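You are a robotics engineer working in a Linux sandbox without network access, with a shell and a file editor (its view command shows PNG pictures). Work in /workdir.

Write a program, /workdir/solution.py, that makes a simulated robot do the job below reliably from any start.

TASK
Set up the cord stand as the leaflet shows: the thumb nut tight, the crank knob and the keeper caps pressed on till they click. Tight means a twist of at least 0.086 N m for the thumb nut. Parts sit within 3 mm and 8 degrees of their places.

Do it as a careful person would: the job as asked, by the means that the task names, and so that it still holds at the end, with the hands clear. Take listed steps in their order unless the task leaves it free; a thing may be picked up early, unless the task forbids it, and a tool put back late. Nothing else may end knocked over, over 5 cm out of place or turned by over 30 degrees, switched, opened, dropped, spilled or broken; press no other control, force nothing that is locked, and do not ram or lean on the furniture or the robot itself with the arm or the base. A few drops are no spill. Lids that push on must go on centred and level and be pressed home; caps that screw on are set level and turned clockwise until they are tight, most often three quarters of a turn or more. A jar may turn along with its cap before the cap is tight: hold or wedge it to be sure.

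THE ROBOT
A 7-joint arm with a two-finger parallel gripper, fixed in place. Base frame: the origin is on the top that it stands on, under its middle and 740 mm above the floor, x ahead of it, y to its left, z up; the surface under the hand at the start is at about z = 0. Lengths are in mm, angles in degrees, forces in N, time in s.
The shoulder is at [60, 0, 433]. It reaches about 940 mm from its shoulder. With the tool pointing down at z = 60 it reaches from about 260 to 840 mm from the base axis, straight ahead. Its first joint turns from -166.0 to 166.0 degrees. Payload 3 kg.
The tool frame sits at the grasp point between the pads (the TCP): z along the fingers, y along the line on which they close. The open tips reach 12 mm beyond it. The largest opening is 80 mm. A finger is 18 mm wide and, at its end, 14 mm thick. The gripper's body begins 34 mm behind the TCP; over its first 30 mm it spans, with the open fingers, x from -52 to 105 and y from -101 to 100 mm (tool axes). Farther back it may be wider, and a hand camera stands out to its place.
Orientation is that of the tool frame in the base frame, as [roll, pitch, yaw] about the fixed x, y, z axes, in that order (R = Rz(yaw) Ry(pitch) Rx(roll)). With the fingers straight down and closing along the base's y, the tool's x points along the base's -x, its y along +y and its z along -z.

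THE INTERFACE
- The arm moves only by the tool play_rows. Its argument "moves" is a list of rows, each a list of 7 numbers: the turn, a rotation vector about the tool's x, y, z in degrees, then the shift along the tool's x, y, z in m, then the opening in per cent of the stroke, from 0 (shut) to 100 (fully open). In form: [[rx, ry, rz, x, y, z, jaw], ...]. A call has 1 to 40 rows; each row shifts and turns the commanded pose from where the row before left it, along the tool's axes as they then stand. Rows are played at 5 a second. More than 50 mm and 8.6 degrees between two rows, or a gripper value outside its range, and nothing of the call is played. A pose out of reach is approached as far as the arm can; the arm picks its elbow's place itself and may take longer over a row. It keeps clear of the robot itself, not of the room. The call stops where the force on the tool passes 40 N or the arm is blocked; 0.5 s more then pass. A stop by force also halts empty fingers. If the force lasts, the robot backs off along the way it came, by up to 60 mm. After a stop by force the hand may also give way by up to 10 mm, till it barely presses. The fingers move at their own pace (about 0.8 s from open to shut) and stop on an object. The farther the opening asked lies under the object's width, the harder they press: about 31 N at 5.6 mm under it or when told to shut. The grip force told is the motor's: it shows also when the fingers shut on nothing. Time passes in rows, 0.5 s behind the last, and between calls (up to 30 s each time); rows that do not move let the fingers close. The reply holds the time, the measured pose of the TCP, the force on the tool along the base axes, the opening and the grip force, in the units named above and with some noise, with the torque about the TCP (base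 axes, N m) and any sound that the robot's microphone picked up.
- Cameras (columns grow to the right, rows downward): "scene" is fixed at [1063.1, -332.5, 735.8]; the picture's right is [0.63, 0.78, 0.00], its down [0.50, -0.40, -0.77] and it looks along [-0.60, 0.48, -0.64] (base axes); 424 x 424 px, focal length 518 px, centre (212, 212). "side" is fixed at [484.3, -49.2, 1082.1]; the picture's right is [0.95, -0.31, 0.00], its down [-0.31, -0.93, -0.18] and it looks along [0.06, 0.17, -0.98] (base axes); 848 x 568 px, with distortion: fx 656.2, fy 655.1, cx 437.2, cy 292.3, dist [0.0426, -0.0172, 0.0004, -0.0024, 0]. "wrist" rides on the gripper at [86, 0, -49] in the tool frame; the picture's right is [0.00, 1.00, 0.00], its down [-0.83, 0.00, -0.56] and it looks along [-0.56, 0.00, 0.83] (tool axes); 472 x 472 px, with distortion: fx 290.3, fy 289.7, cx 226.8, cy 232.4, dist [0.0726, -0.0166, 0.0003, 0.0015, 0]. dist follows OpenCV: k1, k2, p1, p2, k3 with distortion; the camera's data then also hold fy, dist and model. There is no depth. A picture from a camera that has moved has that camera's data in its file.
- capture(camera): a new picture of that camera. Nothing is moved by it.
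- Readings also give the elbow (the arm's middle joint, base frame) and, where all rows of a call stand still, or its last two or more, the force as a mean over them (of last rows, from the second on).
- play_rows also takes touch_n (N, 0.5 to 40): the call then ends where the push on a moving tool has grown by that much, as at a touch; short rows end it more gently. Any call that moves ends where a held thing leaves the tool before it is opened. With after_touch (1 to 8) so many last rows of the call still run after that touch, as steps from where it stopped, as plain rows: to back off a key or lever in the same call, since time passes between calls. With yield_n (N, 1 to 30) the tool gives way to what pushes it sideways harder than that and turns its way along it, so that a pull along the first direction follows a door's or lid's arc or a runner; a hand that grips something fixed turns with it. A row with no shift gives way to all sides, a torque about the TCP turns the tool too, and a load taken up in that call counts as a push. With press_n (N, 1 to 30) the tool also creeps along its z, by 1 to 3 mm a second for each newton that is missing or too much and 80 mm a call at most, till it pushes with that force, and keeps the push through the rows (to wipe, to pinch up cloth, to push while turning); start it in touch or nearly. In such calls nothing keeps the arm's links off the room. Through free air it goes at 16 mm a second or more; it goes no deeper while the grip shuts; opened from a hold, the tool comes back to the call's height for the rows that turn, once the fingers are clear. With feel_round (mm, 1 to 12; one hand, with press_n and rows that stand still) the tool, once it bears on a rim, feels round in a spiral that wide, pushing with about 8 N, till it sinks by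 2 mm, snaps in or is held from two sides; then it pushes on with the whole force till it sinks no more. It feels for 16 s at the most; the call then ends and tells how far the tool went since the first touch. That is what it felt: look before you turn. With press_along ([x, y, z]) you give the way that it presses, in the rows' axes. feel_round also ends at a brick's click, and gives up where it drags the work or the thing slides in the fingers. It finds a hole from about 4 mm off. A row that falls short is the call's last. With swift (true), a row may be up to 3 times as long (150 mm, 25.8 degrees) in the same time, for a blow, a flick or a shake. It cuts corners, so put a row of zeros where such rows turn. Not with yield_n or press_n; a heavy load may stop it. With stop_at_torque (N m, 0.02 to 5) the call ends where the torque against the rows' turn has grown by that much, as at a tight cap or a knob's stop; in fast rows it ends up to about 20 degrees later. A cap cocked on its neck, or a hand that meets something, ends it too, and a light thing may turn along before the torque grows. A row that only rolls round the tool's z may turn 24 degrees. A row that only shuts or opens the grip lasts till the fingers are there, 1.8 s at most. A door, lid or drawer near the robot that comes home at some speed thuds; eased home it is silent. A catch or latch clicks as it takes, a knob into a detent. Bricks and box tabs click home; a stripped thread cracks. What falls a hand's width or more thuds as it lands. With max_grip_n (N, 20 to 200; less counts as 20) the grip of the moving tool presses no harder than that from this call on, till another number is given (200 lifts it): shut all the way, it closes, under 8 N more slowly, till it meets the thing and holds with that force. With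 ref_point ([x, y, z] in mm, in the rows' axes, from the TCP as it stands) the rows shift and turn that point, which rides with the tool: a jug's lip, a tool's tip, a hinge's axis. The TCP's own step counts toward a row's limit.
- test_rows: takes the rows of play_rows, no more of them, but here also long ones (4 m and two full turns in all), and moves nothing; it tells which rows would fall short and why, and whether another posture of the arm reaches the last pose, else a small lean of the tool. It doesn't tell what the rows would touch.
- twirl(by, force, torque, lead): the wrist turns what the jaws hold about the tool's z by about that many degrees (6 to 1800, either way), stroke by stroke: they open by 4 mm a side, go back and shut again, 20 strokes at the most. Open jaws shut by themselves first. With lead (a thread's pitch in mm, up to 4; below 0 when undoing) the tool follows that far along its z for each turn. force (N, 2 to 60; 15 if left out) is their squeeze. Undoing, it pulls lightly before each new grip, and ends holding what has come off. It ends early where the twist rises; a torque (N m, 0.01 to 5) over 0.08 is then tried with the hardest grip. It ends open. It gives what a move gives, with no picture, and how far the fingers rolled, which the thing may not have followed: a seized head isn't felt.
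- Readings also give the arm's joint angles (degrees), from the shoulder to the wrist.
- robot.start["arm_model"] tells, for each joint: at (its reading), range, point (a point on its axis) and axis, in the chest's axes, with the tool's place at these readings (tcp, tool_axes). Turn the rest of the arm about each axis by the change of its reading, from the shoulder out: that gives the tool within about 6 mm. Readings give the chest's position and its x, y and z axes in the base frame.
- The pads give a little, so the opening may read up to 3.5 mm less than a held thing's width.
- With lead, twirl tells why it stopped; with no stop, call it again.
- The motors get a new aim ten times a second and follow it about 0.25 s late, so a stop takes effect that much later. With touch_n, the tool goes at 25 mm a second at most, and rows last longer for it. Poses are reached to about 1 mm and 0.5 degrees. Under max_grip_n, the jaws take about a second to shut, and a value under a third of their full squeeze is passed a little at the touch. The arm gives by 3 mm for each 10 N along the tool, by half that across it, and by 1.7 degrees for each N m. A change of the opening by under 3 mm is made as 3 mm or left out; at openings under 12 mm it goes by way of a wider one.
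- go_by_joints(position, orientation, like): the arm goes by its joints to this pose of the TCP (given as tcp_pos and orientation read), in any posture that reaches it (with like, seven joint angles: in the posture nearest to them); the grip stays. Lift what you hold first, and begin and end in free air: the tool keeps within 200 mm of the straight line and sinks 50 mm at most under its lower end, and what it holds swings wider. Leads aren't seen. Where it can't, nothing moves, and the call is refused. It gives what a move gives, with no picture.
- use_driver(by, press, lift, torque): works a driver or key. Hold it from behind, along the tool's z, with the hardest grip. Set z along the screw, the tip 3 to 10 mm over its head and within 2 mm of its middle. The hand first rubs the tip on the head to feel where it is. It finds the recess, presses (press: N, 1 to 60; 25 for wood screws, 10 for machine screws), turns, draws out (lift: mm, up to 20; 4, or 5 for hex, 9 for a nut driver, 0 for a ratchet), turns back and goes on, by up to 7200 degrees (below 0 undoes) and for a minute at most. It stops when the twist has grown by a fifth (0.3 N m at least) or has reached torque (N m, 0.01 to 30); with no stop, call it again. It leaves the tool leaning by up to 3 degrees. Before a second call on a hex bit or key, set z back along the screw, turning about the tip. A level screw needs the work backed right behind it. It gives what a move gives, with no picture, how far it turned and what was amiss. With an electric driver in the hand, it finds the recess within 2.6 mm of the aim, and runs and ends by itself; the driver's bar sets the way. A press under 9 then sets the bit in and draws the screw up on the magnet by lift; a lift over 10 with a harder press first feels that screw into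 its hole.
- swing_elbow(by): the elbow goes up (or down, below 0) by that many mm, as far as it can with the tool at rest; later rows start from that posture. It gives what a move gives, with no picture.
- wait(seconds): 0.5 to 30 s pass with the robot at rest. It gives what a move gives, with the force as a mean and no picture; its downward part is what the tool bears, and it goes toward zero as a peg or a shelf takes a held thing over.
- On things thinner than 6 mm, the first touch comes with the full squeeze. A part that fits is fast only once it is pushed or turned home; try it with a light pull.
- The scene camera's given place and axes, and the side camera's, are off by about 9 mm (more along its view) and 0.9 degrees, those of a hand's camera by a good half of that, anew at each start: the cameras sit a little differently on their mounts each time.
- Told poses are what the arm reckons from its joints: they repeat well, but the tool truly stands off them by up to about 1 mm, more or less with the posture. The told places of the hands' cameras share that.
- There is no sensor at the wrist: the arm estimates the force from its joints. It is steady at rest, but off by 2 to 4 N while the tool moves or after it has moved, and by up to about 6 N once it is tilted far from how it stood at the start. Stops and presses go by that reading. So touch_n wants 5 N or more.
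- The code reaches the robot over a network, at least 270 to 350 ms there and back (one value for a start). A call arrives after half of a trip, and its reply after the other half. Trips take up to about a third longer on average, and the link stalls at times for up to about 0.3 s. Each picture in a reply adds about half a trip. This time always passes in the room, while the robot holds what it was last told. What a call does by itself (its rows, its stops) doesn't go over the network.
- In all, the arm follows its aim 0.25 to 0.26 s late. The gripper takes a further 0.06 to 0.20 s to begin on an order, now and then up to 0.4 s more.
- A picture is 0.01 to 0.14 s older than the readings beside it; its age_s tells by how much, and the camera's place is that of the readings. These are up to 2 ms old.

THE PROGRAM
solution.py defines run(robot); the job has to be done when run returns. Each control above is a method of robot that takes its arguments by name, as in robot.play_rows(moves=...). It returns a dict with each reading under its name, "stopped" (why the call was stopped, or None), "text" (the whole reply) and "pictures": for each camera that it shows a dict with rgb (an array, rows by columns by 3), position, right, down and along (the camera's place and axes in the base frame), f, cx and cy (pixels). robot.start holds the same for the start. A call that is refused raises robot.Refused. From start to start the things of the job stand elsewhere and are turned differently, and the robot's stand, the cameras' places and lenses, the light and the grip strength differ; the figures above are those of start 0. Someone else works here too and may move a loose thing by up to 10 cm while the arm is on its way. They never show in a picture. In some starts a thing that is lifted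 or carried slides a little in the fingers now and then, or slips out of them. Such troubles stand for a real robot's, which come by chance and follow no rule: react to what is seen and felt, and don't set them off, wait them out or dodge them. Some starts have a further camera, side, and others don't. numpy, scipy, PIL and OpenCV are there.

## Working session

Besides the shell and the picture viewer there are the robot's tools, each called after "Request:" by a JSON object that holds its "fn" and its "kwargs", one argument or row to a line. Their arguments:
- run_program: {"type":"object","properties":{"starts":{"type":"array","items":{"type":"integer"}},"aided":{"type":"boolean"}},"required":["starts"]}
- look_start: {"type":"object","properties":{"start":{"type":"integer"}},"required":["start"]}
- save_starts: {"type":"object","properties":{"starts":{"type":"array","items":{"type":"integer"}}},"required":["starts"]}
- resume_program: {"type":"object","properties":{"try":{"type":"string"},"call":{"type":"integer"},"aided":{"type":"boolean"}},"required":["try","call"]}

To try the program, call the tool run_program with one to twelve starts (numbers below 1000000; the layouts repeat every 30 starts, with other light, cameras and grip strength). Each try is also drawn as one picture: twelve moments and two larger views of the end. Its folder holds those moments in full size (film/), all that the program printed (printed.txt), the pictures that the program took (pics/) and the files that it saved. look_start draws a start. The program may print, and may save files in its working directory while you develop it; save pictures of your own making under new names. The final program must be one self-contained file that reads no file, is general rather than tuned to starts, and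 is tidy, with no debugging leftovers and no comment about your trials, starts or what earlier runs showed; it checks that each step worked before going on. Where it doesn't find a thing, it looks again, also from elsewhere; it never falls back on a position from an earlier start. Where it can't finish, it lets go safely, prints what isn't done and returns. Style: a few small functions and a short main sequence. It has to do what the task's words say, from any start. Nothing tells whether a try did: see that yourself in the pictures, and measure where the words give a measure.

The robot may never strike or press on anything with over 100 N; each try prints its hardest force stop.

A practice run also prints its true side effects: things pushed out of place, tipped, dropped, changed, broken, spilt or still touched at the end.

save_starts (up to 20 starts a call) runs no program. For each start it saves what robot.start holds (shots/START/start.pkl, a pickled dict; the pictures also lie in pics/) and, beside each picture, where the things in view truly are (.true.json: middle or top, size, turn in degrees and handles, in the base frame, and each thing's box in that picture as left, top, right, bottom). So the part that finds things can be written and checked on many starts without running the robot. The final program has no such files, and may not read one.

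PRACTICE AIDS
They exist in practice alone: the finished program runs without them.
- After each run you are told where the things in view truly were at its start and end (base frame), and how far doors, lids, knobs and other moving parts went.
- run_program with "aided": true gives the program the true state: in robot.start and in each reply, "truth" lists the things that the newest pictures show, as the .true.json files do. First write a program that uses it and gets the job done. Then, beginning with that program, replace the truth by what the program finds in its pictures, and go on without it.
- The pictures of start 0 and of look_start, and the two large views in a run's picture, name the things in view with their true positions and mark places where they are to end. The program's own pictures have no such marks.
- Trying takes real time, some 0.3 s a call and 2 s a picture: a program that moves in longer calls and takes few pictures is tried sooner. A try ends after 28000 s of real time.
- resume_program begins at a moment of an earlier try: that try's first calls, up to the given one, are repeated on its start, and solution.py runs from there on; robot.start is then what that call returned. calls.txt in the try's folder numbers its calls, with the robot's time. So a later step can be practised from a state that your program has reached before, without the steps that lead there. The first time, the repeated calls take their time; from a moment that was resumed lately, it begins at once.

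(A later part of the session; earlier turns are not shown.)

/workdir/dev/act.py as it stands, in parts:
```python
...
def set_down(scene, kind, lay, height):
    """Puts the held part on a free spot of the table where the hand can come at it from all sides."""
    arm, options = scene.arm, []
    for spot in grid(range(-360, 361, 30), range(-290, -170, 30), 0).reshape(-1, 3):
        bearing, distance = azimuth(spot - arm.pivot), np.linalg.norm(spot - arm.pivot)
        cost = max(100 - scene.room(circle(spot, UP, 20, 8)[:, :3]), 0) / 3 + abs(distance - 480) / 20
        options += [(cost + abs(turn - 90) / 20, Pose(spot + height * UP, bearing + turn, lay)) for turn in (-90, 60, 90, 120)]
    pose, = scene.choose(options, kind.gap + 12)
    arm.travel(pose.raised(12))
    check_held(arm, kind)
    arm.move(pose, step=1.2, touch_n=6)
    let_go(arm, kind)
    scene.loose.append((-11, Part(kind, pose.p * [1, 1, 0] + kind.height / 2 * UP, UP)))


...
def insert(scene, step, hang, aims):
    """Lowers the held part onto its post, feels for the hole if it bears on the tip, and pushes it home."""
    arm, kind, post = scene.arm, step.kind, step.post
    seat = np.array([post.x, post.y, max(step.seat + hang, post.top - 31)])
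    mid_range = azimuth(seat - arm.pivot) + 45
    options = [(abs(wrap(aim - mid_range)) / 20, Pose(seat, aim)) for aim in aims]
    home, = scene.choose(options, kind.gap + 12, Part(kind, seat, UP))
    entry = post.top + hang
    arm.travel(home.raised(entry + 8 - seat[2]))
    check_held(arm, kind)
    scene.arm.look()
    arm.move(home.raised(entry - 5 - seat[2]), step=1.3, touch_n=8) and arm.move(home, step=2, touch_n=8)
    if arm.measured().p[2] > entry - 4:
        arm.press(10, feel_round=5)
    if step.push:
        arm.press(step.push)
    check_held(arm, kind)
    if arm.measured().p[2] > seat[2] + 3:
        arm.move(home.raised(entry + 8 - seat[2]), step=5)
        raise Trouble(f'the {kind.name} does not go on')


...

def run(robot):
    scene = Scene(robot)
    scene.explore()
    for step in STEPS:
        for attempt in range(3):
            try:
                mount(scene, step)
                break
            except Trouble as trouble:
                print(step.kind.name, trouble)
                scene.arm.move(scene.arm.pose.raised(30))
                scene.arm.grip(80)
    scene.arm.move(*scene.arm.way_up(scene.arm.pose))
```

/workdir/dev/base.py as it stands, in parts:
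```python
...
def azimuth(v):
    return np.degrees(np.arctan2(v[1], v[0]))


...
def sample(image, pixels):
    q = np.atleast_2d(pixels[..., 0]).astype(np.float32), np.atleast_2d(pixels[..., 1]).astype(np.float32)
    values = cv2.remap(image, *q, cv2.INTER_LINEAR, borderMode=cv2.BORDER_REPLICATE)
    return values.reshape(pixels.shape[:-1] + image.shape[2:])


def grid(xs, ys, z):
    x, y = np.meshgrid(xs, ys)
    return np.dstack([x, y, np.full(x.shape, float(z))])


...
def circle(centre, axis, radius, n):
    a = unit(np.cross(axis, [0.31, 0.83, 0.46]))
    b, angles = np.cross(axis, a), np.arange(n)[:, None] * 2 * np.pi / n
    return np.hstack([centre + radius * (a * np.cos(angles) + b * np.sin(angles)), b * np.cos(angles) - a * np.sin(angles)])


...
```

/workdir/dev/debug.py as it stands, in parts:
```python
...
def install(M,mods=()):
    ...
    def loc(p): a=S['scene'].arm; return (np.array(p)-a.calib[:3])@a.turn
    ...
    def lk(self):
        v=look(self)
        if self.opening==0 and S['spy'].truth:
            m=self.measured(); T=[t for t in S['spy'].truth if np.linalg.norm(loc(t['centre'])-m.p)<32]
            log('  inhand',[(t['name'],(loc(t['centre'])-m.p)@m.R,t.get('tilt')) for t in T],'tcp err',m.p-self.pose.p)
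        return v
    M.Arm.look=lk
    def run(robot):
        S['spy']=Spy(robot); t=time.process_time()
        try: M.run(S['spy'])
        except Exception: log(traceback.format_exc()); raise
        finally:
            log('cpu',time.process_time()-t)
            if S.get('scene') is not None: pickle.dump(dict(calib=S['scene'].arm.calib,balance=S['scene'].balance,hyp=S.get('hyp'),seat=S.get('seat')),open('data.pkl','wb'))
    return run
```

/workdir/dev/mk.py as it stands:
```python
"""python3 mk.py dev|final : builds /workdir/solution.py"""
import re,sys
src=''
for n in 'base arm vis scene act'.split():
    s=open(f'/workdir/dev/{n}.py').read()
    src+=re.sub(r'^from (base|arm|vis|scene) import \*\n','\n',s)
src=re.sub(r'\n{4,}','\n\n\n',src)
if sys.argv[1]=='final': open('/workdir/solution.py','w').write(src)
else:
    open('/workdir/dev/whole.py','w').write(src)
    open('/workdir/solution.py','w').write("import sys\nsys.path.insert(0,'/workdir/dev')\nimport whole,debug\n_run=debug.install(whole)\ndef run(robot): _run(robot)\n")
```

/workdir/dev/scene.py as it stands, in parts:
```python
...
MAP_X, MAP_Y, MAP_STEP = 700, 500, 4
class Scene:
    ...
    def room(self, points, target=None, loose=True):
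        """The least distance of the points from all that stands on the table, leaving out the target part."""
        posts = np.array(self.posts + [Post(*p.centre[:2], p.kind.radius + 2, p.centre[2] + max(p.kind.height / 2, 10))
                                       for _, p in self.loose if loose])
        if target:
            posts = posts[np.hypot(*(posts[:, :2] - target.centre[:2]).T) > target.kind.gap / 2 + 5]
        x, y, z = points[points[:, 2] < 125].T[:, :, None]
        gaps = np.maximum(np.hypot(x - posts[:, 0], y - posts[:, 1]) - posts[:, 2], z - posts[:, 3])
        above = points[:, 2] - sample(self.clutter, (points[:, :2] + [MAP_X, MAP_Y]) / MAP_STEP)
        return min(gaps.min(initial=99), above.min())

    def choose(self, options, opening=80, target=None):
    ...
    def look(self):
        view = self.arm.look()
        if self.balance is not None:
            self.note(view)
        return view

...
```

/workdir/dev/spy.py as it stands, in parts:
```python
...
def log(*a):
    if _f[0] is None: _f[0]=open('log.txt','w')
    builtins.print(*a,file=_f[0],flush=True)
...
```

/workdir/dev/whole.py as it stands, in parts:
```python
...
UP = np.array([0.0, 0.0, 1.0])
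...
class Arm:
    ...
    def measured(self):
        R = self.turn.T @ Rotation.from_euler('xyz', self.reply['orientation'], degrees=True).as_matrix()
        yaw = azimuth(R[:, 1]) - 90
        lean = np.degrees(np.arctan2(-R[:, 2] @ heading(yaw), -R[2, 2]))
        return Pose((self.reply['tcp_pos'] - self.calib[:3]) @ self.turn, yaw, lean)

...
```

```bash
cd /workdir && grep -v -E "^   #.*(go_by_joints|play_rows [0-9]+  t=[0-9]+ .*\] $)" runs/013_start25/log.txt | sed -E 's/ J \[[^]]*\]//' | cut -c1-260 | head -150
```

```text
> explore  [call 0]
> survey  [call 14]
calib [494.65, -284.48, 0.0, 179.97, -1.99, -2.16, 8.9, 0.57, 0.12, 0.03]
loose ['-9.0 guide eye@[-260.  -15.   47.] t0 az0', '-9.0 guide eye@[-190.  -15.   47.] t0 az0', '-9.0 tension disc@[178. -20.  19.] t0 az0', '-9.0 tension disc@[233. -20.  19.] t0 az0', '5.4 spring@[  43.5 -106.7   17. ] t0 az0', '2.3 spring@[ 43.7 -83.2  17.
> mount  guide eye 23 [call 38]
> inspect  guide eye@[-260.  -15.   47.] t0 az0 [call 38]
  hyp c-5.9 q0.53 m7.3 t90 | c0.0 q0.34 m13.8 t0 | c4.6 q0.47 m11.8 t71 guide eye@[-260.   -15.2   46.8] t90 az91 truth d=[ -0.4   0.6 -13.8] tilt 0 yaw 90
> take  guide eye@[-260.   -15.2   47. ] t0 az0 P([-260.   -15.2   56. ] y-179 l0) [call 49]
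  cover 0.46 guide eye@[-260.   -15.2   47. ] t0 az0 truth d=[ -0.4   0.6 -14. ] tilt 0 yaw 90
   #55 play_rows 6 {'touch_n': 12} t=90 [754.8, -269.6, 71.3] F [-0.4, -0.4, -0.4] gap 27.9 
   #56 play_rows 6 {'touch_n': 12} t=92 [754.4, -269.7, 55.5] F [0.6, -0.5, -2.4] gap 27.9 
> insert  guide eye 23 47.00 [90 -90] [call 58]
  inhand [('guide eye', array([-0.2, -0.4, 22.9]), 0)] tcp err [ 0.  -0.3 -0.1]
   #63 play_rows 10 {'touch_n': 8} t=106 [534.4, -315.0, 79.8] F [2.8, -2.0, -1.0] gap 7.7 
   #64 play_rows 5 {'touch_n': 8} t=108 [534.3, -315.4, 70.5] F [1.2, -3.4, 0.0] gap 7.7 
   #65 play_rows 10 {'press_n': 15} t=110 [535.7, -315.5, 69.5] F [-4.9, 1.3, 15.3] gap 7.7 
> seated  guide eye 23 [call 68]
  cover 0.86 guide eye@[-40  30  61] t90 az0 truth d=[ -0.4   0.5 -14. ] tilt 0 yaw -180
  cover 0.74 guide eye@[-40  30  61] t90 az0 truth d=[ -0.4   0.5 -14. ] tilt 0 yaw -180
> mount  guide eye 23 [call 76]
> inspect  guide eye@[-190.  -15.   47.] t0 az0 [call 76]
  hyp c-6.1 q0.53 m6.9 t90 | c-0.1 q0.35 m13.8 t0 | c6.5 q0.38 m12.3 t61 guide eye@[-189.8  -14.6   47. ] t90 az95 truth d=[ -0.6   0.1 -14. ] tilt 0 yaw 90
> take  guide eye@[-189.8  -14.6   47. ] t0 az0 P([-189.8  -14.6   56. ] y-175 l0) [call 88]
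  cover 0.46 guide eye@[-189.8  -14.6   47. ] t0 az0 truth d=[ -0.6   0.1 -14. ] tilt 0 yaw 90
   #94 play_rows 6 {'touch_n': 12} t=163 [684.7, -269.8, 71.6] F [-0.7, 0.3, -2.1] gap 28.3 
   #95 play_rows 6 {'touch_n': 12} t=165 [684.7, -269.9, 56.1] F [-0.9, 0.5, -1.4] gap 28.3 
> insert  guide eye 23 47.00 [90 -90] [call 97]
  inhand [('guide eye', array([-0.7,  1. , 23.8]), 0)] tcp err [-0.3  0.2 -0.2]
   #102 play_rows 10 {'touch_n': 8} t=178 [534.9, -255.1, 79.5] F [0.1, -0.8, -0.6] gap 7.7 
   #103 play_rows 5 {'touch_n': 8} t=180 [534.7, -255.3, 70.4] F [0.3, -1.5, -0.6] gap 7.7 
   #104 play_rows 10 {'press_n': 15} t=183 [535.7, -255.5, 69.9] F [-2.7, 0.7, 15.1] gap 7.7 
> seated  guide eye 23 [call 107]
  cover 0.86 guide eye@[-40 -30  61] t90 az0 truth d=[ -0.3   0.5 -14. ] tilt 0 yaw -180
  cover 0.77 guide eye@[-40 -30  61] t90 az0 truth d=[ -0.3   0.5 -14. ] tilt 0 yaw -180
> mount  tension disc 49 [call 115]
> inspect  tension disc@[178. -20.  19.] t0 az0 [call 115]
  hyp c-12.2 q0.83 m8.7 t0 | c8.7 q0.24 m25.3 t90 | c8.9 q0.24 m25.6 t90 tension disc@[178.  -19.9  17.8] t0 az0 truth d=[-0.3  0.5  1.2] tilt 0 yaw 0
> take  tension disc@[178.  -19.9  19. ] t0 az0 P([178.  -19.9  29. ] y165 l0) [call 127]
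  cover 0.89 tension disc@[178.  -19.9  19. ] t0 az0 truth d=[-0.3  0.5 -0. ] tilt 0 yaw 0
   #133 play_rows 6 {'touch_n': 12} t=237 [317.2, -264.7, 44.4] F [-0.5, 2.0, -2.6] gap 49.6 
   #134 play_rows 6 {'touch_n': 12} t=239 [317.2, -264.7, 29.1] F [1.0, 0.0, 0.1] gap 49.6 
> insert  tension disc 49 13.00 [0 15 30 45 60 75] [call 136]
  inhand [('tension disc', array([-0.3,  0.2, 10.1]), 0)] tcp err [-0.2 -0.2  0.1]
   #141 play_rows 10 {'touch_n': 8} t=251 [492.9, -284.5, 100.9] F [0.7, 0.1, -3.3] gap 28.0 
   #142 play_rows 20 {'touch_n': 8} t=256 [492.9, -284.7, 62.8] F [-0.3, -1.1, -2.8] gap 28.0 
> seated  tension disc 49 [call 145]
  cover 0.95 tension disc@[ 2.  0. 52.] t0 az0 truth d=[-0.4  0.5 -0. ] tilt 0 yaw 30
  cover 0.96 tension disc@[ 2.  0. 52.] t0 az0 truth d=[-0.4  0.5 -0. ] tilt 0 yaw 30
> mount  tension disc 55 [call 153]
> inspect  tension disc@[233. -20.  19.] t0 az0 [call 153]
  hyp c-12.9 q0.84 m7.9 t0 | c8.8 q0.18 m22.8 t90 | c8.9 q0.25 m25.8 t90 tension disc@[233.  -19.8  18.2] t0 az0 truth d=[-0.3  0.4  0.8] tilt 0 yaw 0
> take  tension disc@[233.  -19.8  19. ] t0 az0 P([233.  -19.8  29. ] y135 l0) [call 165]
  cover 0.90 tension disc@[233.  -19.8  19. ] t0 az0 truth d=[-0.3  0.4 -0. ] tilt 0 yaw 0
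   #171 play_rows 6 {'touch_n': 12} t=309 [261.6, -264.5, 43.8] F [0.2, 0.8, -2.5] gap 50.0 
   #172 play_rows 6 {'touch_n': 12} t=311 [261.4, -264.4, 29.2] F [-0.1, 1.2, -1.6] gap 50.0 
> insert  tension disc 55 13.00 [0 15 30 45 60 75] [call 174]
  inhand [('tension disc', array([-1.1,  0.4, 10.1]), 0)] tcp err [-0.4  0.2  0.1]
   #179 play_rows 10 {'touch_n': 8} t=323 [492.7, -285.0, 100.7] F [-1.6, -0.1, -1.1] gap 28.0 
   #180 play_rows 17 {'touch_n': 8} t=327 [492.5, -284.9, 68.9] F [0.0, 0.1, -4.5] gap 28.0 
> seated  tension disc 55 [call 183]
  cover 0.96 tension disc@[ 2.  0. 58.] t0 az0 truth d=[-0.4  0.5 -0. ] tilt 0 yaw 60
  cover 0.98 tension disc@[ 2.  0. 58.] t0 az0 truth d=[-0.4  0.5 -0. ] tilt 0 yaw 60
> mount  spring 61 [call 191]
> inspect  spring@[241.6 -64.9  17. ] t0 az0 [call 191]
  hyp c-10.6 q0.70 m6.7 t0 | c-5.8 q0.70 m14.3 t90 | c-5.2 q0.70 m15.6 t90 spring@[242.  -64.9  17.7] t0 az0 truth d=[-0.4  0.5 -0.7] tilt 0 yaw 135
> take  spring@[242.  -64.9  17. ] t0 az0 P([242.  -64.9  22.5] y90 l0) [call 203]
  cover 0.77 spring@[242.  -64.9  17. ] t0 az0 truth d=[-0.4  0.5 -0. ] tilt 0 yaw 135
   #209 play_rows 6 {'touch_n': 12} t=381 [252.3, -219.7, 37.4] F [0.0, -0.8, -2.6] gap 31.6 
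   #210 play_rows 6 {'touch_n': 12} t=383 [252.1, -219.4, 22.8] F [-0.6, -0.9, -1.4] gap 31.6 
> insert  spring 61 13.50 [0 15 30 45 60 75] [call 212]
  inhand [('tension spring', array([-0.3,  0.7,  5.3]), 0)] tcp err [-0.3  0.2 -0.2]
   #217 play_rows 10 {'touch_n': 8} t=396 [492.5, -284.4, 101.9] F [0.9, -0.2, -1.7] gap 10.8 
   #218 play_rows 14 {'touch_n': 8} t=400 [492.8, -284.4, 75.0] F [-0.9, 0.0, -1.3] gap 10.8 
> seated  spring 61 [call 221]
  cover 0.97 spring@[ 2.  0. 69.] t0 az0 truth d=[-0.4 -0.5 -0. ] tilt 0 yaw -120
  cover 1.00 spring@[ 2.  0. 69.] t0 az0 truth d=[-0.4 -0.5 -0. ] tilt 0 yaw -120
> mount  thumb nut 83 [call 229]
> inspect  thumb nut@[ -19.6 -196.7    6.5] t0 az0 [call 229]
  hyp c-9.7 q0.61 m4.9 t0 | c-1.1 q0.43 m13.0 t90 | c-0.8 q0.42 m13.4 t90 thumb nut@[ -19.8 -197.5    6. ] t0 az0 truth d=[-0.5  1.   1. ] tilt 0 yaw 43
> take  thumb nut@[ -19.8 -197.5    6.5] t0 az0 P([ -19.8 -197.5   13.5] y120 l0) [call 241]
  cover 0.88 thumb nut@[ -19.8 -197.5    6.5] t0 az0 truth d=[-0.5  1.   0.5] tilt 0 yaw 43
   #247 play_rows 6 {'touch_n': 12} t=456 [514.8, -87.0, 28.3] F [-1.6, -0.7, -2.9] gap 45.0 
   #248 play_rows 6 {'touch_n': 12} t=458 [514.5, -86.8, 13.4] F [0.5, 0.7, -1.6] gap 45.0 
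> insert  thumb nut 83 13.50 [0 15 30 45 60 75] [call 250]
  inhand [('thumb nut', array([-0. ,  0.4,  6.6]), 0)] tcp err [-0.5 -0.1  0.1]
   #255 play_rows 10 {'touch_n': 8} t=472 [492.8, -284.8, 101.7] F [0.3, 0.1, -2.9] gap 23.3 
   #256 play_rows 3 {'touch_n': 8} t=473 [492.3, -285.3, 96.5] F [-0.1, 0.7, -2.0] gap 23.3 ['stopped in row 3: TOUCH']
> tighten  [call 256]
   #257 twirl 0 {'by': 720, 'force': 15, 'torque': 0.16, 'lead': 1.0} t=514 [493.2, -285.1, 94.4] F [-0.3, -0.4, -0.9] gap 37.6 ['fingers rolled: 720.0', 'strokes: 5']
   #258 twirl 0 {'by': 720, 'force': 15, 'torque': 0.16, 'lead': 1.0} t=565 [492.9, -285.2, 91.6] F [0.4, -0.5, -2.7] gap 37.7 ['fingers rolled: 720.0', 'strokes: 5']
   #259 twirl 0 {'by': 720, 'force': 15, 'torque': 0.16, 'lead': 1.0} t=615 [493.2, -284.9, 89.2] F [-0.6, -1.3, -2.2] gap 37.7 ['fingers rolled: 720.0', 'strokes: 5']
   #260 twirl 0 {'by': 720, 'force': 15, 'torque': 0.16, 'lead': 1.0} t=637 [493.2, -285.1, 89.3] F [-0.8, -1.1, -1.8] gap 37.7 ['fingers rolled: 12.0', 'strokes: 2', 'stopped: the twist at the wrist rose to the torque asked for']
> seated  thumb nut 83 [call 263]
  cover 0.85 thumb nut@[ 2.   0.  83.5] t0 az0 truth d=[-0.4  0.5 -0.5] tilt 0 yaw 98
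  cover 0.82 thumb nut@[ 2.   0.  83.5] t0 az0 truth d=[-0.4  0.5 -0.5] tilt 0 yaw 98
> mount  pinch roller 49 [call 271]
> inspect  pinch roller@[366.9 -13.8   7. ] t0 az0 [call 271]
  hyp c-12.2 q0.73 m4.8 t0 | c1.4 q0.38 m15.8 t90 | c1.6 q0.38 m16.1 t90 pinch roller@[366.7 -14.3   6.7] t0 az0 truth d=[-0.1  1.   0.3] tilt 0 yaw -165
> take  pinch roller@[366.7 -14.3   7. ] t0 az0 P([366.7 -14.3  13.5] y-150 l0) [call 283]
  cover 0.92 pinch roller@[366.7 -14.3   7. ] t0 az0 truth d=[-0.1  1.  -0. ] tilt 0 yaw -165
   #289 play_rows 6 {'touch_n': 12} t=688 [127.9, -270.4, 28.0] F [-0.8, 0.4, -2.9] gap 43.7 
   #290 play_rows 6 {'touch_n': 12} t=690 [128.0, -269.9, 13.0] F [0.0, -0.3, -1.5] gap 43.7 
> insert  pinch roller 49 13.50 [0 15 30 45 60 75] [call 292]
  inhand [('pinch roller', array([ 0.5, -0.4,  6.3]), 0)] tcp err [ 0.1 -0.5 -0.2]
   #297 play_rows 10 {'touch_n': 8} t=704 [414.8, -250.5, 75.8] F [-1.0, -0.4, -0.9] gap 22.7 
   #298 play_rows 7 {'touch_n': 8} t=706 [414.8, -250.8, 65.0] F [-2.3, -0.8, 2.9] gap 22.5 
> seated  pinch roller 49 [call 301]
  cover 0.92 pinch roller@[ 80. -34.  56.] t0 az0 truth d=[-0.3  0.6 -0. ] tilt 0 yaw 135
  cover 0.89 pinch roller@[ 80. -34.  56.] t0 az0 truth d=[-0.3  0.6 -0. ] tilt 0 yaw 135
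> mount  measuring wheel 49 [call 309]
> inspect  measuring wheel@[209.5 100.7  15. ] t0 az0 [call 309]
  hyp c-8.3 q0.72 m12.0 t0 | c8.2 q0.36 m28.9 t90 | c9.8 q0.31 m29.9 t90 measuring wheel@[206.2 101.9  14.7] t0 az0 truth d=[-0.6  0.7  6.3] tilt 0 yaw -113
  crank 247.0 truth d=[-0.6  0.7  6. ] tilt 0 yaw -113
> take  measuring wheel@[206.2 101.9  15. ] t0 az0 P([206.2 101.9  34.5] y67 l0) [call 321]
  cover 0.99 measuring wheel@[206.2 101.9  15. ] t0 az0 truth d=[-0.6  0.7  6. ] tilt 0 yaw -113
   #327 play_rows 6 {'touch_n': 12} t=758 [288.5, -386.3, 49.0] F [0.2, -0.6, -1.0] gap 43.8 
   #328 play_rows 6 {'touch_n': 12} t=760 [288.7, -386.2, 34.4] F [0.2, -1.0, -1.3] gap 43.8 
> insert  measuring wheel 49 25.50 [180.00] [call 330]
  inhand [('measuring wheel', array([ 0.2,  1. , 13.7]), 0)] tcp err [-0.6  0.6  0.2]
   #335 play_rows 10 {'touch_n': 8} t=774 [414.4, -304.7, 104.8] F [-1.5, 0.0, -3.4] gap 22.7 
   #336 play_rows 15 {'touch_n': 8} t=778 [414.5, -304.8, 74.5] F [-0.7, 1.4, 0.6] gap 22.7 
> seated  measuring wheel 49 [call 339]
  cover 0.98 measuring wheel@[80. 20. 55.] t0 az0 truth d=[-0.4  0.6  6. ] tilt 0 yaw 0
  cover 0.94 measuring wheel@[80. 20. 55.] t0 az0 truth d=[-0.4  0.6  6. ] tilt 0 yaw 0
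> mount  crank knob 61 [call 347]
  crank 0.5 truth d=[-0.4  0.6  6. ] tilt 0 yaw 0
> inspect  crank knob@[ 241.5 -102.9   22. ] t0 az0 [call 359]
  hyp c-12.3 q0.73 m4.2 t90 | c-6.6 q0.61 m7.4 t90 | c0.2 q0.28 m22.3 t0 crank knob@[ 240.8 -100.4   16.6] t90 az-154 truth d=[-0.1  1.   0.4] tilt 90 yaw 116
> take  crank knob@[ 240.8 -100.4   17. ] t90 az-154 P([247.1 -97.3  22.7] y-154 l-5) [call 371]
  cover 0.86 crank knob@[ 240.8 -100.4   17. ] t90 az-154 truth d=[-0.1  1.  -0. ] tilt 90 yaw 116
   #377 play_rows 7 {'touch_n': 12} t=848 [247.2, -186.6, 37.3] F [0.1, 1.6, -2.1] gap 35.9 
   #378 play_rows 6 {'touch_n': 12} t=850 [247.9, -186.9, 22.5] F [-0.9, 0.8, -2.4] gap 35.9 
> set_down  crank knob -4.96 13.73 [call 380]
   #384 play_rows 10 {'touch_n': 6} t=863 [614.8, 5.6, 13.8] F [-0.6, -1.4, -2.7] gap 15.0 
> inspect  crank knob@[-120. -290.   13.] t0 az0 [call 387]
  hyp c-13.5 q0.78 m3.8 t90 | c-7.2 q0.62 m6.7 t90 | c4.4 q0.24 m23.6 t0 crank knob@[-119.  -298.5    7.7] t90 az-90 truth d=[-0.2  1.   0.3] tilt 90 yaw -180
> take  crank knob@[-119.  -298.5    8. ] t90 az-90 P([-119.  -291.5   13. ] y-90 l0) [call 399]
  cover 0.71 crank knob@[-119.  -298.5    8. ] t90 az-90 truth d=[-0.2  1.  -0. ] tilt 90 yaw -180
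   #405 play_rows 6 {'touch_n': 12} t=902 [613.8, 7.1, 28.2] F [-0.5, 1.4, -3.4] gap 35.9 
   #406 play_rows 6 {'touch_n': 12} t=904 [613.8, 7.0, 12.6] F [1.1, 0.1, -2.1] gap 35.9 
> set_down  crank knob -0.03 13.00 [call 408]
   #412 play_rows 11 {'touch_n': 6} t=916 [435.3, 5.5, 13.2] F [0.3, 0.4, -1.1] gap 14.9 
> inspect  crank knob@[  60. -290.   13.] t0 az0 [call 415]
  hyp c-13.0 q0.74 m3.3 t90 | c-7.4 q0.64 m6.5 t90 | c5.2 q0.35 m17.8 t19 crank knob@[  60.7 -296.8    7.7] t90 az-90 truth d=[-0.9  0.4  0.3] tilt 90 yaw -179
> take  crank knob@[  60.7 -296.8    8. ] t90 az-90 P([  60.6 -289.8   13. ] y-90 l0) [call 427]
  cover 0.72 crank knob@[  60.7 -296.8    8. ] t90 az-90 truth d=[-0.9  0.4 -0. ] tilt 90 yaw -179
   #433 play_rows 6 {'touch_n': 12} t=954 [434.2, 5.6, 28.1] F [-1.6, 1.5, -0.5] gap 36.1 
   #434 play_rows 6 {'touch_n': 12} t=956 [433.7, 5.6, 13.6] F [-0.4, 0.5, -0.3] gap 36.1 
> set_down  crank knob -0.03 13.00 [call 436]
   #440 play_rows 10 {'touch_n': 6} t=968 [644.9, -84.3, 13.3] F [1.5, 0.0, -1.7] gap 15.0 
```

View /workdir/runs/013_start25/film.png

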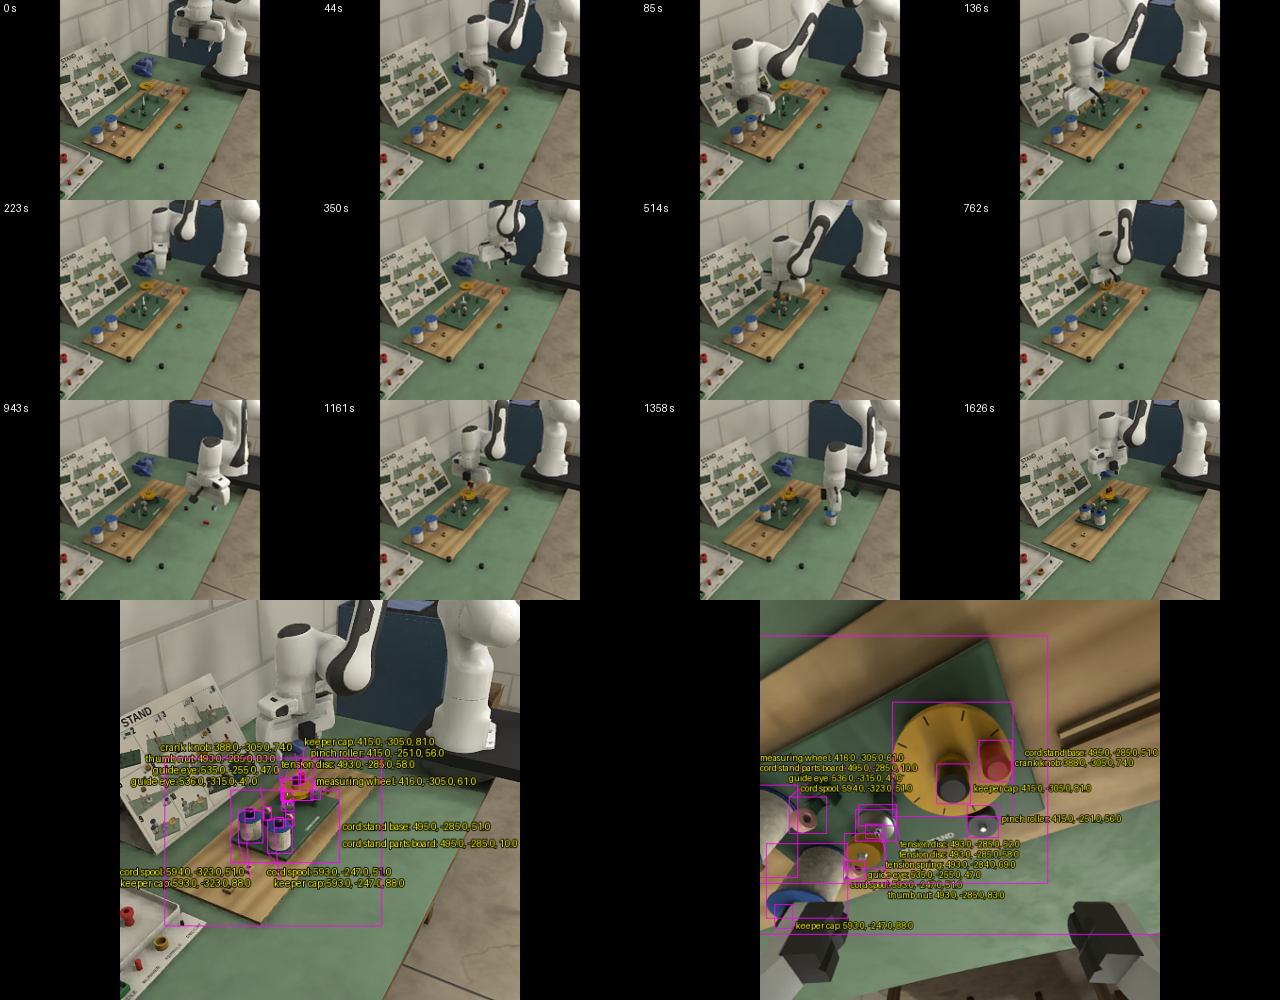

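```bash
cd /workdir && cat > dev/lg.sh <<'EOF'
#!/bin/bash
# compact view of a run's log
grep -v -E "^   #.*(go_by_joints 0  t.*\] $|play_rows [0-9]+  t=[0-9]+ .*[0-9]\] $|'touch_n': 12.*[0-9]\] $)" $1/log.txt | sed -E 's/ J \[[^]]*\]//; s/ t[0-9]+ az-?[0-9]+ truth/ truth/' | cut -c1-${2:-250}
EOF
chmod +x dev/lg.sh; dev/lg.sh runs/013_start25 | tail -n +150 | grep -v -E "cover|> inspect" | head -70; ls runs/013_start25 runs/013_start25/film; cat runs/013_start25/printed.txt | head
```

```text
   #539 play_rows 10 {'touch_n': 8} t=1165 [387.3, -304.8, 88.2] F [-0.5, 0.5, -0.2] gap 14.9 
   #540 play_rows 4 {'touch_n': 8} t=1167 [386.8, -305.2, 82.1] F [-0.9, 0.2, 0.9] gap 14.9 ['stopped in row 4: TOUCH']
   #541 play_rows 10 {'press_n': 22} t=1169 [386.6, -305.5, 80.1] F [-4.2, 2.0, 19.8] gap 14.9 ['heard: snap']
> seated  crank knob 61 [call 544]
> mount  cord spool 23 [call 552]
  hyp c-14.1 q0.80 m3.7 t0 | c11.4 q0.09 m24.5 t90 | c12.2 q0.11 m26.7 t90 cord spool@[-174.8   59.9   36.6] truth d=[-0.6  0.5  0.4] tilt 0 yaw -99
> take  cord spool@[-174.8   59.9   36.5] t0 az0 P([-174.8   59.9   60.5] y120 l0) [call 564]
> insert  cord spool 23 51.50 [0 15 30 45 60 75] [call 573]
  inhand [('cord spool', array([-0.6,  0.4, 24.6]), 0)] tcp err [0.1 0.1 0.1]
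   #578 play_rows 10 {'touch_n': 8} t=1238 [592.5, -323.2, 137.5] F [-3.1, -1.5, -2.2] gap 50.0 
   #579 play_rows 32 {'touch_n': 8} t=1246 [592.8, -323.1, 74.8] F [-0.8, 0.3, 0.5] gap 50.0 
> seated  cord spool 23 [call 582]
> mount  cord spool 23 [call 590]
  hyp c-15.1 q0.80 m1.8 t0 | c12.5 q0.16 m29.4 t90 | c12.7 q0.09 m27.1 t90 cord spool@[-267.9   64.8   36.9] truth d=[-0.5  0.6  0.1] tilt 0 yaw 0
> take  cord spool@[-267.9   64.8   36.5] t0 az0 P([-267.9   64.8   60.5] y90 l-5) [call 602]
> set_down  cord spool -5.00 51.50 [call 611]
   #615 play_rows 10 {'touch_n': 6} t=1318 [465.0, -54.4, 51.2] F [-0.6, 2.5, -1.9] gap 50.7 
  hyp c-14.5 q0.78 m2.2 t0 | c10.9 q0.17 m26.7 t90 | c10.9 q0.18 m26.9 t90 cord spool@[  30.8 -231.    27.6] truth d=[-0.   0.5  0.4] tilt 0 yaw 172
> take  cord spool@[  30.8 -231.    27.5] t0 az0 P([  30.8 -231.    51.5] y120 l0) [call 630]
> insert  cord spool 23 51.50 [0 15 30 45 60 75] [call 639]
  inhand [('cord spool', array([-1.2,  0.6, 25. ]), 0)] tcp err [0.1 0.8 0.5]
   #644 play_rows 10 {'touch_n': 8} t=1376 [592.2, -247.3, 137.5] F [-0.1, -0.8, -1.0] gap 50.2 
   #645 play_rows 32 {'touch_n': 8} t=1384 [592.6, -247.3, 74.5] F [-0.8, 0.2, -0.3] gap 50.2 ['stopped in row 32: TOUCH']
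> seated  cord spool 23 [call 648]
> mount  keeper cap 80 [call 656]
  hyp c-21.6 q0.99 m4.9 t0 | c-7.8 q0.80 m5.1 t180 | c-3.0 q0.48 m12.6 t90 keeper cap@[ 120.9 -170.5    7.7] truth d=[-0.2  0.1  0.3] tilt 0 yaw 159
> take  keeper cap@[ 120.9 -170.5    8. ] t0 az0 P([ 120.9 -170.5   13.5] y-120 l0) [call 668]
> insert  keeper cap 80 13.50 [0 15 30 45 60 75] [call 677]
  inhand [('keeper cap', array([0.8, 0.6, 5.4]), 0)] tcp err [-0.3 -0.1 -0.1]
   #682 play_rows 10 {'touch_n': 8} t=1453 [592.9, -322.6, 98.8] F [0.7, 0.1, -0.9] gap 18.9 
   #683 play_rows 3 {'touch_n': 8} t=1455 [592.8, -322.7, 94.5] F [-0.6, 1.1, 1.6] gap 18.9 
   #684 play_rows 10 {'press_n': 22} t=1458 [593.5, -322.9, 93.1] F [-5.5, 5.3, 20.8] gap 18.9 ['heard: snap']
> seated  keeper cap 80 [call 687]
> mount  keeper cap 80 [call 695]
  hyp c-20.8 q0.95 m5.6 t0 | c-6.8 q0.75 m5.8 t180 | c-3.0 q0.47 m11.8 t90 keeper cap@[-269.5 -236.5    7.6] truth d=[-0.7  0.9  0.4] tilt 0 yaw -51
> take  keeper cap@[-269.5 -236.5    8. ] t0 az0 P([-269.5 -236.5   13.5] y120 l0) [call 707]
> insert  keeper cap 80 13.50 [0 15 30 45 60 75] [call 716]
  inhand [('keeper cap', array([-1.4,  0.5,  4.8]), 0)] tcp err [-0.1  0.3  0.3]
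   #721 play_rows 10 {'touch_n': 8} t=1530 [592.3, -247.0, 99.7] F [0.6, -0.2, -0.8] gap 18.9 
   #722 play_rows 3 {'touch_n': 8} t=1531 [592.4, -246.9, 94.2] F [-0.6, -0.3, -0.1] gap 18.9 
   #723 play_rows 10 {'press_n': 22} t=1534 [592.2, -247.5, 92.8] F [-9.3, 5.1, 21.5] gap 18.9 ['heard: snap']
> seated  keeper cap 80 [call 726]
> mount  keeper cap 73 [call 734]
  hyp c-17.9 q0.94 m8.9 t0 | c-6.0 q0.80 m9.2 t180 | c-1.5 q0.48 m14.2 t90 keeper cap@[-304.1 -113.2   16.7] truth d=[-0.2  0.6  0.3] tilt 0 yaw -135
> take  keeper cap@[-304.1 -113.2   17. ] t0 az0 P([-304.1 -113.2   22.5] y105 l0) [call 746]
> insert  keeper cap 73 13.50 [0 15 30 45 60 75] [call 755]
  inhand [('keeper cap', array([-0.2,  0. ,  4.7]), 0)] tcp err [-0.2 -0.4  0.2]
   #760 play_rows 10 {'touch_n': 8} t=1603 [414.7, -304.5, 92.4] F [0.3, 0.9, 0.4] gap 19.0 
   #761 play_rows 3 {'touch_n': 8} t=1605 [414.9, -304.9, 87.2] F [1.0, -0.4, 2.8] gap 19.0 ['stopped in row 3: TOUCH']
   #762 play_rows 10 {'press_n': 22} t=1608 [414.9, -305.0, 85.4] F [-5.1, 4.2, 21.4] gap 18.9 ['heard: snap']
> seated  keeper cap 73 [call 765]
cpu 95.65596372
runs/013_start25:
calls.txt
clutter.png
data.pkl
film
film.png
log.txt
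pics
printed.txt
solution.py

runs/013_start25/film:
00_0s.png
01_44s.png
02_85s.png
03_136s.png
04_223s.png
05_350s.png
06_514s.png
07_762s.png
08_943s.png
09_1161s.png
10_1358s.png
11_1626s.png
crank knob the crank knob does not stay upright
```

```bash
cd /workdir/dev && python3 - <<'EOF'
s=open('scene.py').read()
s=s.replace('''        above = points[:, 2] - sample(self.clutter, (points[:, :2] + [MAP_X, MAP_Y]) / MAP_STEP)
        return min(gaps.min(initial=99), above.min())
''','''        return min(gaps.min(initial=99), (points[:, 2] - self.clutter_at(points)).min())

    def clutter_at(self, points):
        return sample(self.clutter, (points[:, :2] + [MAP_X, MAP_Y]) / MAP_STEP)
''')
open('scene.py','w').write(s)
s=open('act.py').read()
s=s.replace('''    for spot in grid(range(-360, 361, 30), range(-290, -170, 30), 0).reshape(-1, 3):
        bearing, distance = azimuth(spot - arm.pivot), np.linalg.norm(spot - arm.pivot)
        cost = max(100 - scene.room(circle(spot, UP, 20, 8)[:, :3]), 0) / 3 + abs(distance - 480) / 20
''','''    for spot in grid(range(-360, 361, 30), range(-280, -190, 20), 0).reshape(-1, 3):
        bearing, distance = azimuth(spot - arm.pivot), np.linalg.norm(spot - arm.pivot)
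        cramped = (scene.clutter_at(circle(spot, UP, 140, 24)) > 0).any()
        cost = 30 * cramped + (99 - scene.room(spot[None])) / 2 + abs(distance - 480) / 20
''')
open('act.py','w').write(s)
s=open('debug.py').read()
s=s.replace('''        v=look(self)
''','''        v=look(self)
        K=S.setdefault('known',{})
        for t in S['spy'].truth or []:
            n=t['name'].split()[-1]; c=np.array(t['centre'])
            if n in('spool','knob','cap','wheel','roller','spring','nut','eye','disc') and not any(np.linalg.norm(c-k)<2.5 for k in K.setdefault(n,[])):
                K[n].append(c); p=loc(c)
                if S['scene'].balance is not None and np.linalg.norm(p-self.measured().p)>32 and not(abs(p[0])<125 and abs(p[1])<60 and p[2]>40): log('  NEW',n,p,t.get('tilt'),f'[call {S["spy"].n}]')
''')
s=s.replace('''    def run(robot):
''','''    if hasattr(M,'check_held') and S.get('extra',True):
        ch=M.check_held
        def chk(arm,kind):
            S.setdefault('held',[]).append((kind.name,S['spy'].n,arm.look().picture,arm.measured(),S['spy'].truth,arm.reply['finger_gap'])); return ch(arm,kind)
        M.check_held=chk
    def run(robot):
''').replace("seat=S.get('seat'))","seat=S.get('seat'),held=[(a,b,c,tuple(d),e,f) for a,b,c,d,e,f in S.get('held',[])])")
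open('debug.py','w').write(s)
s=open('act.py').read()
s=s.replace("    scene.arm.look()\n","")
open('act.py','w').write(s)
EOF
python3 mk.py dev; cd ..; python3 -c "import solution"; du -sh runs/013_start25; df -h /workdir | tail -1
```

```text
110M	runs/013_start25
/dev/vda        252G  2.3G   79G   3% /
```

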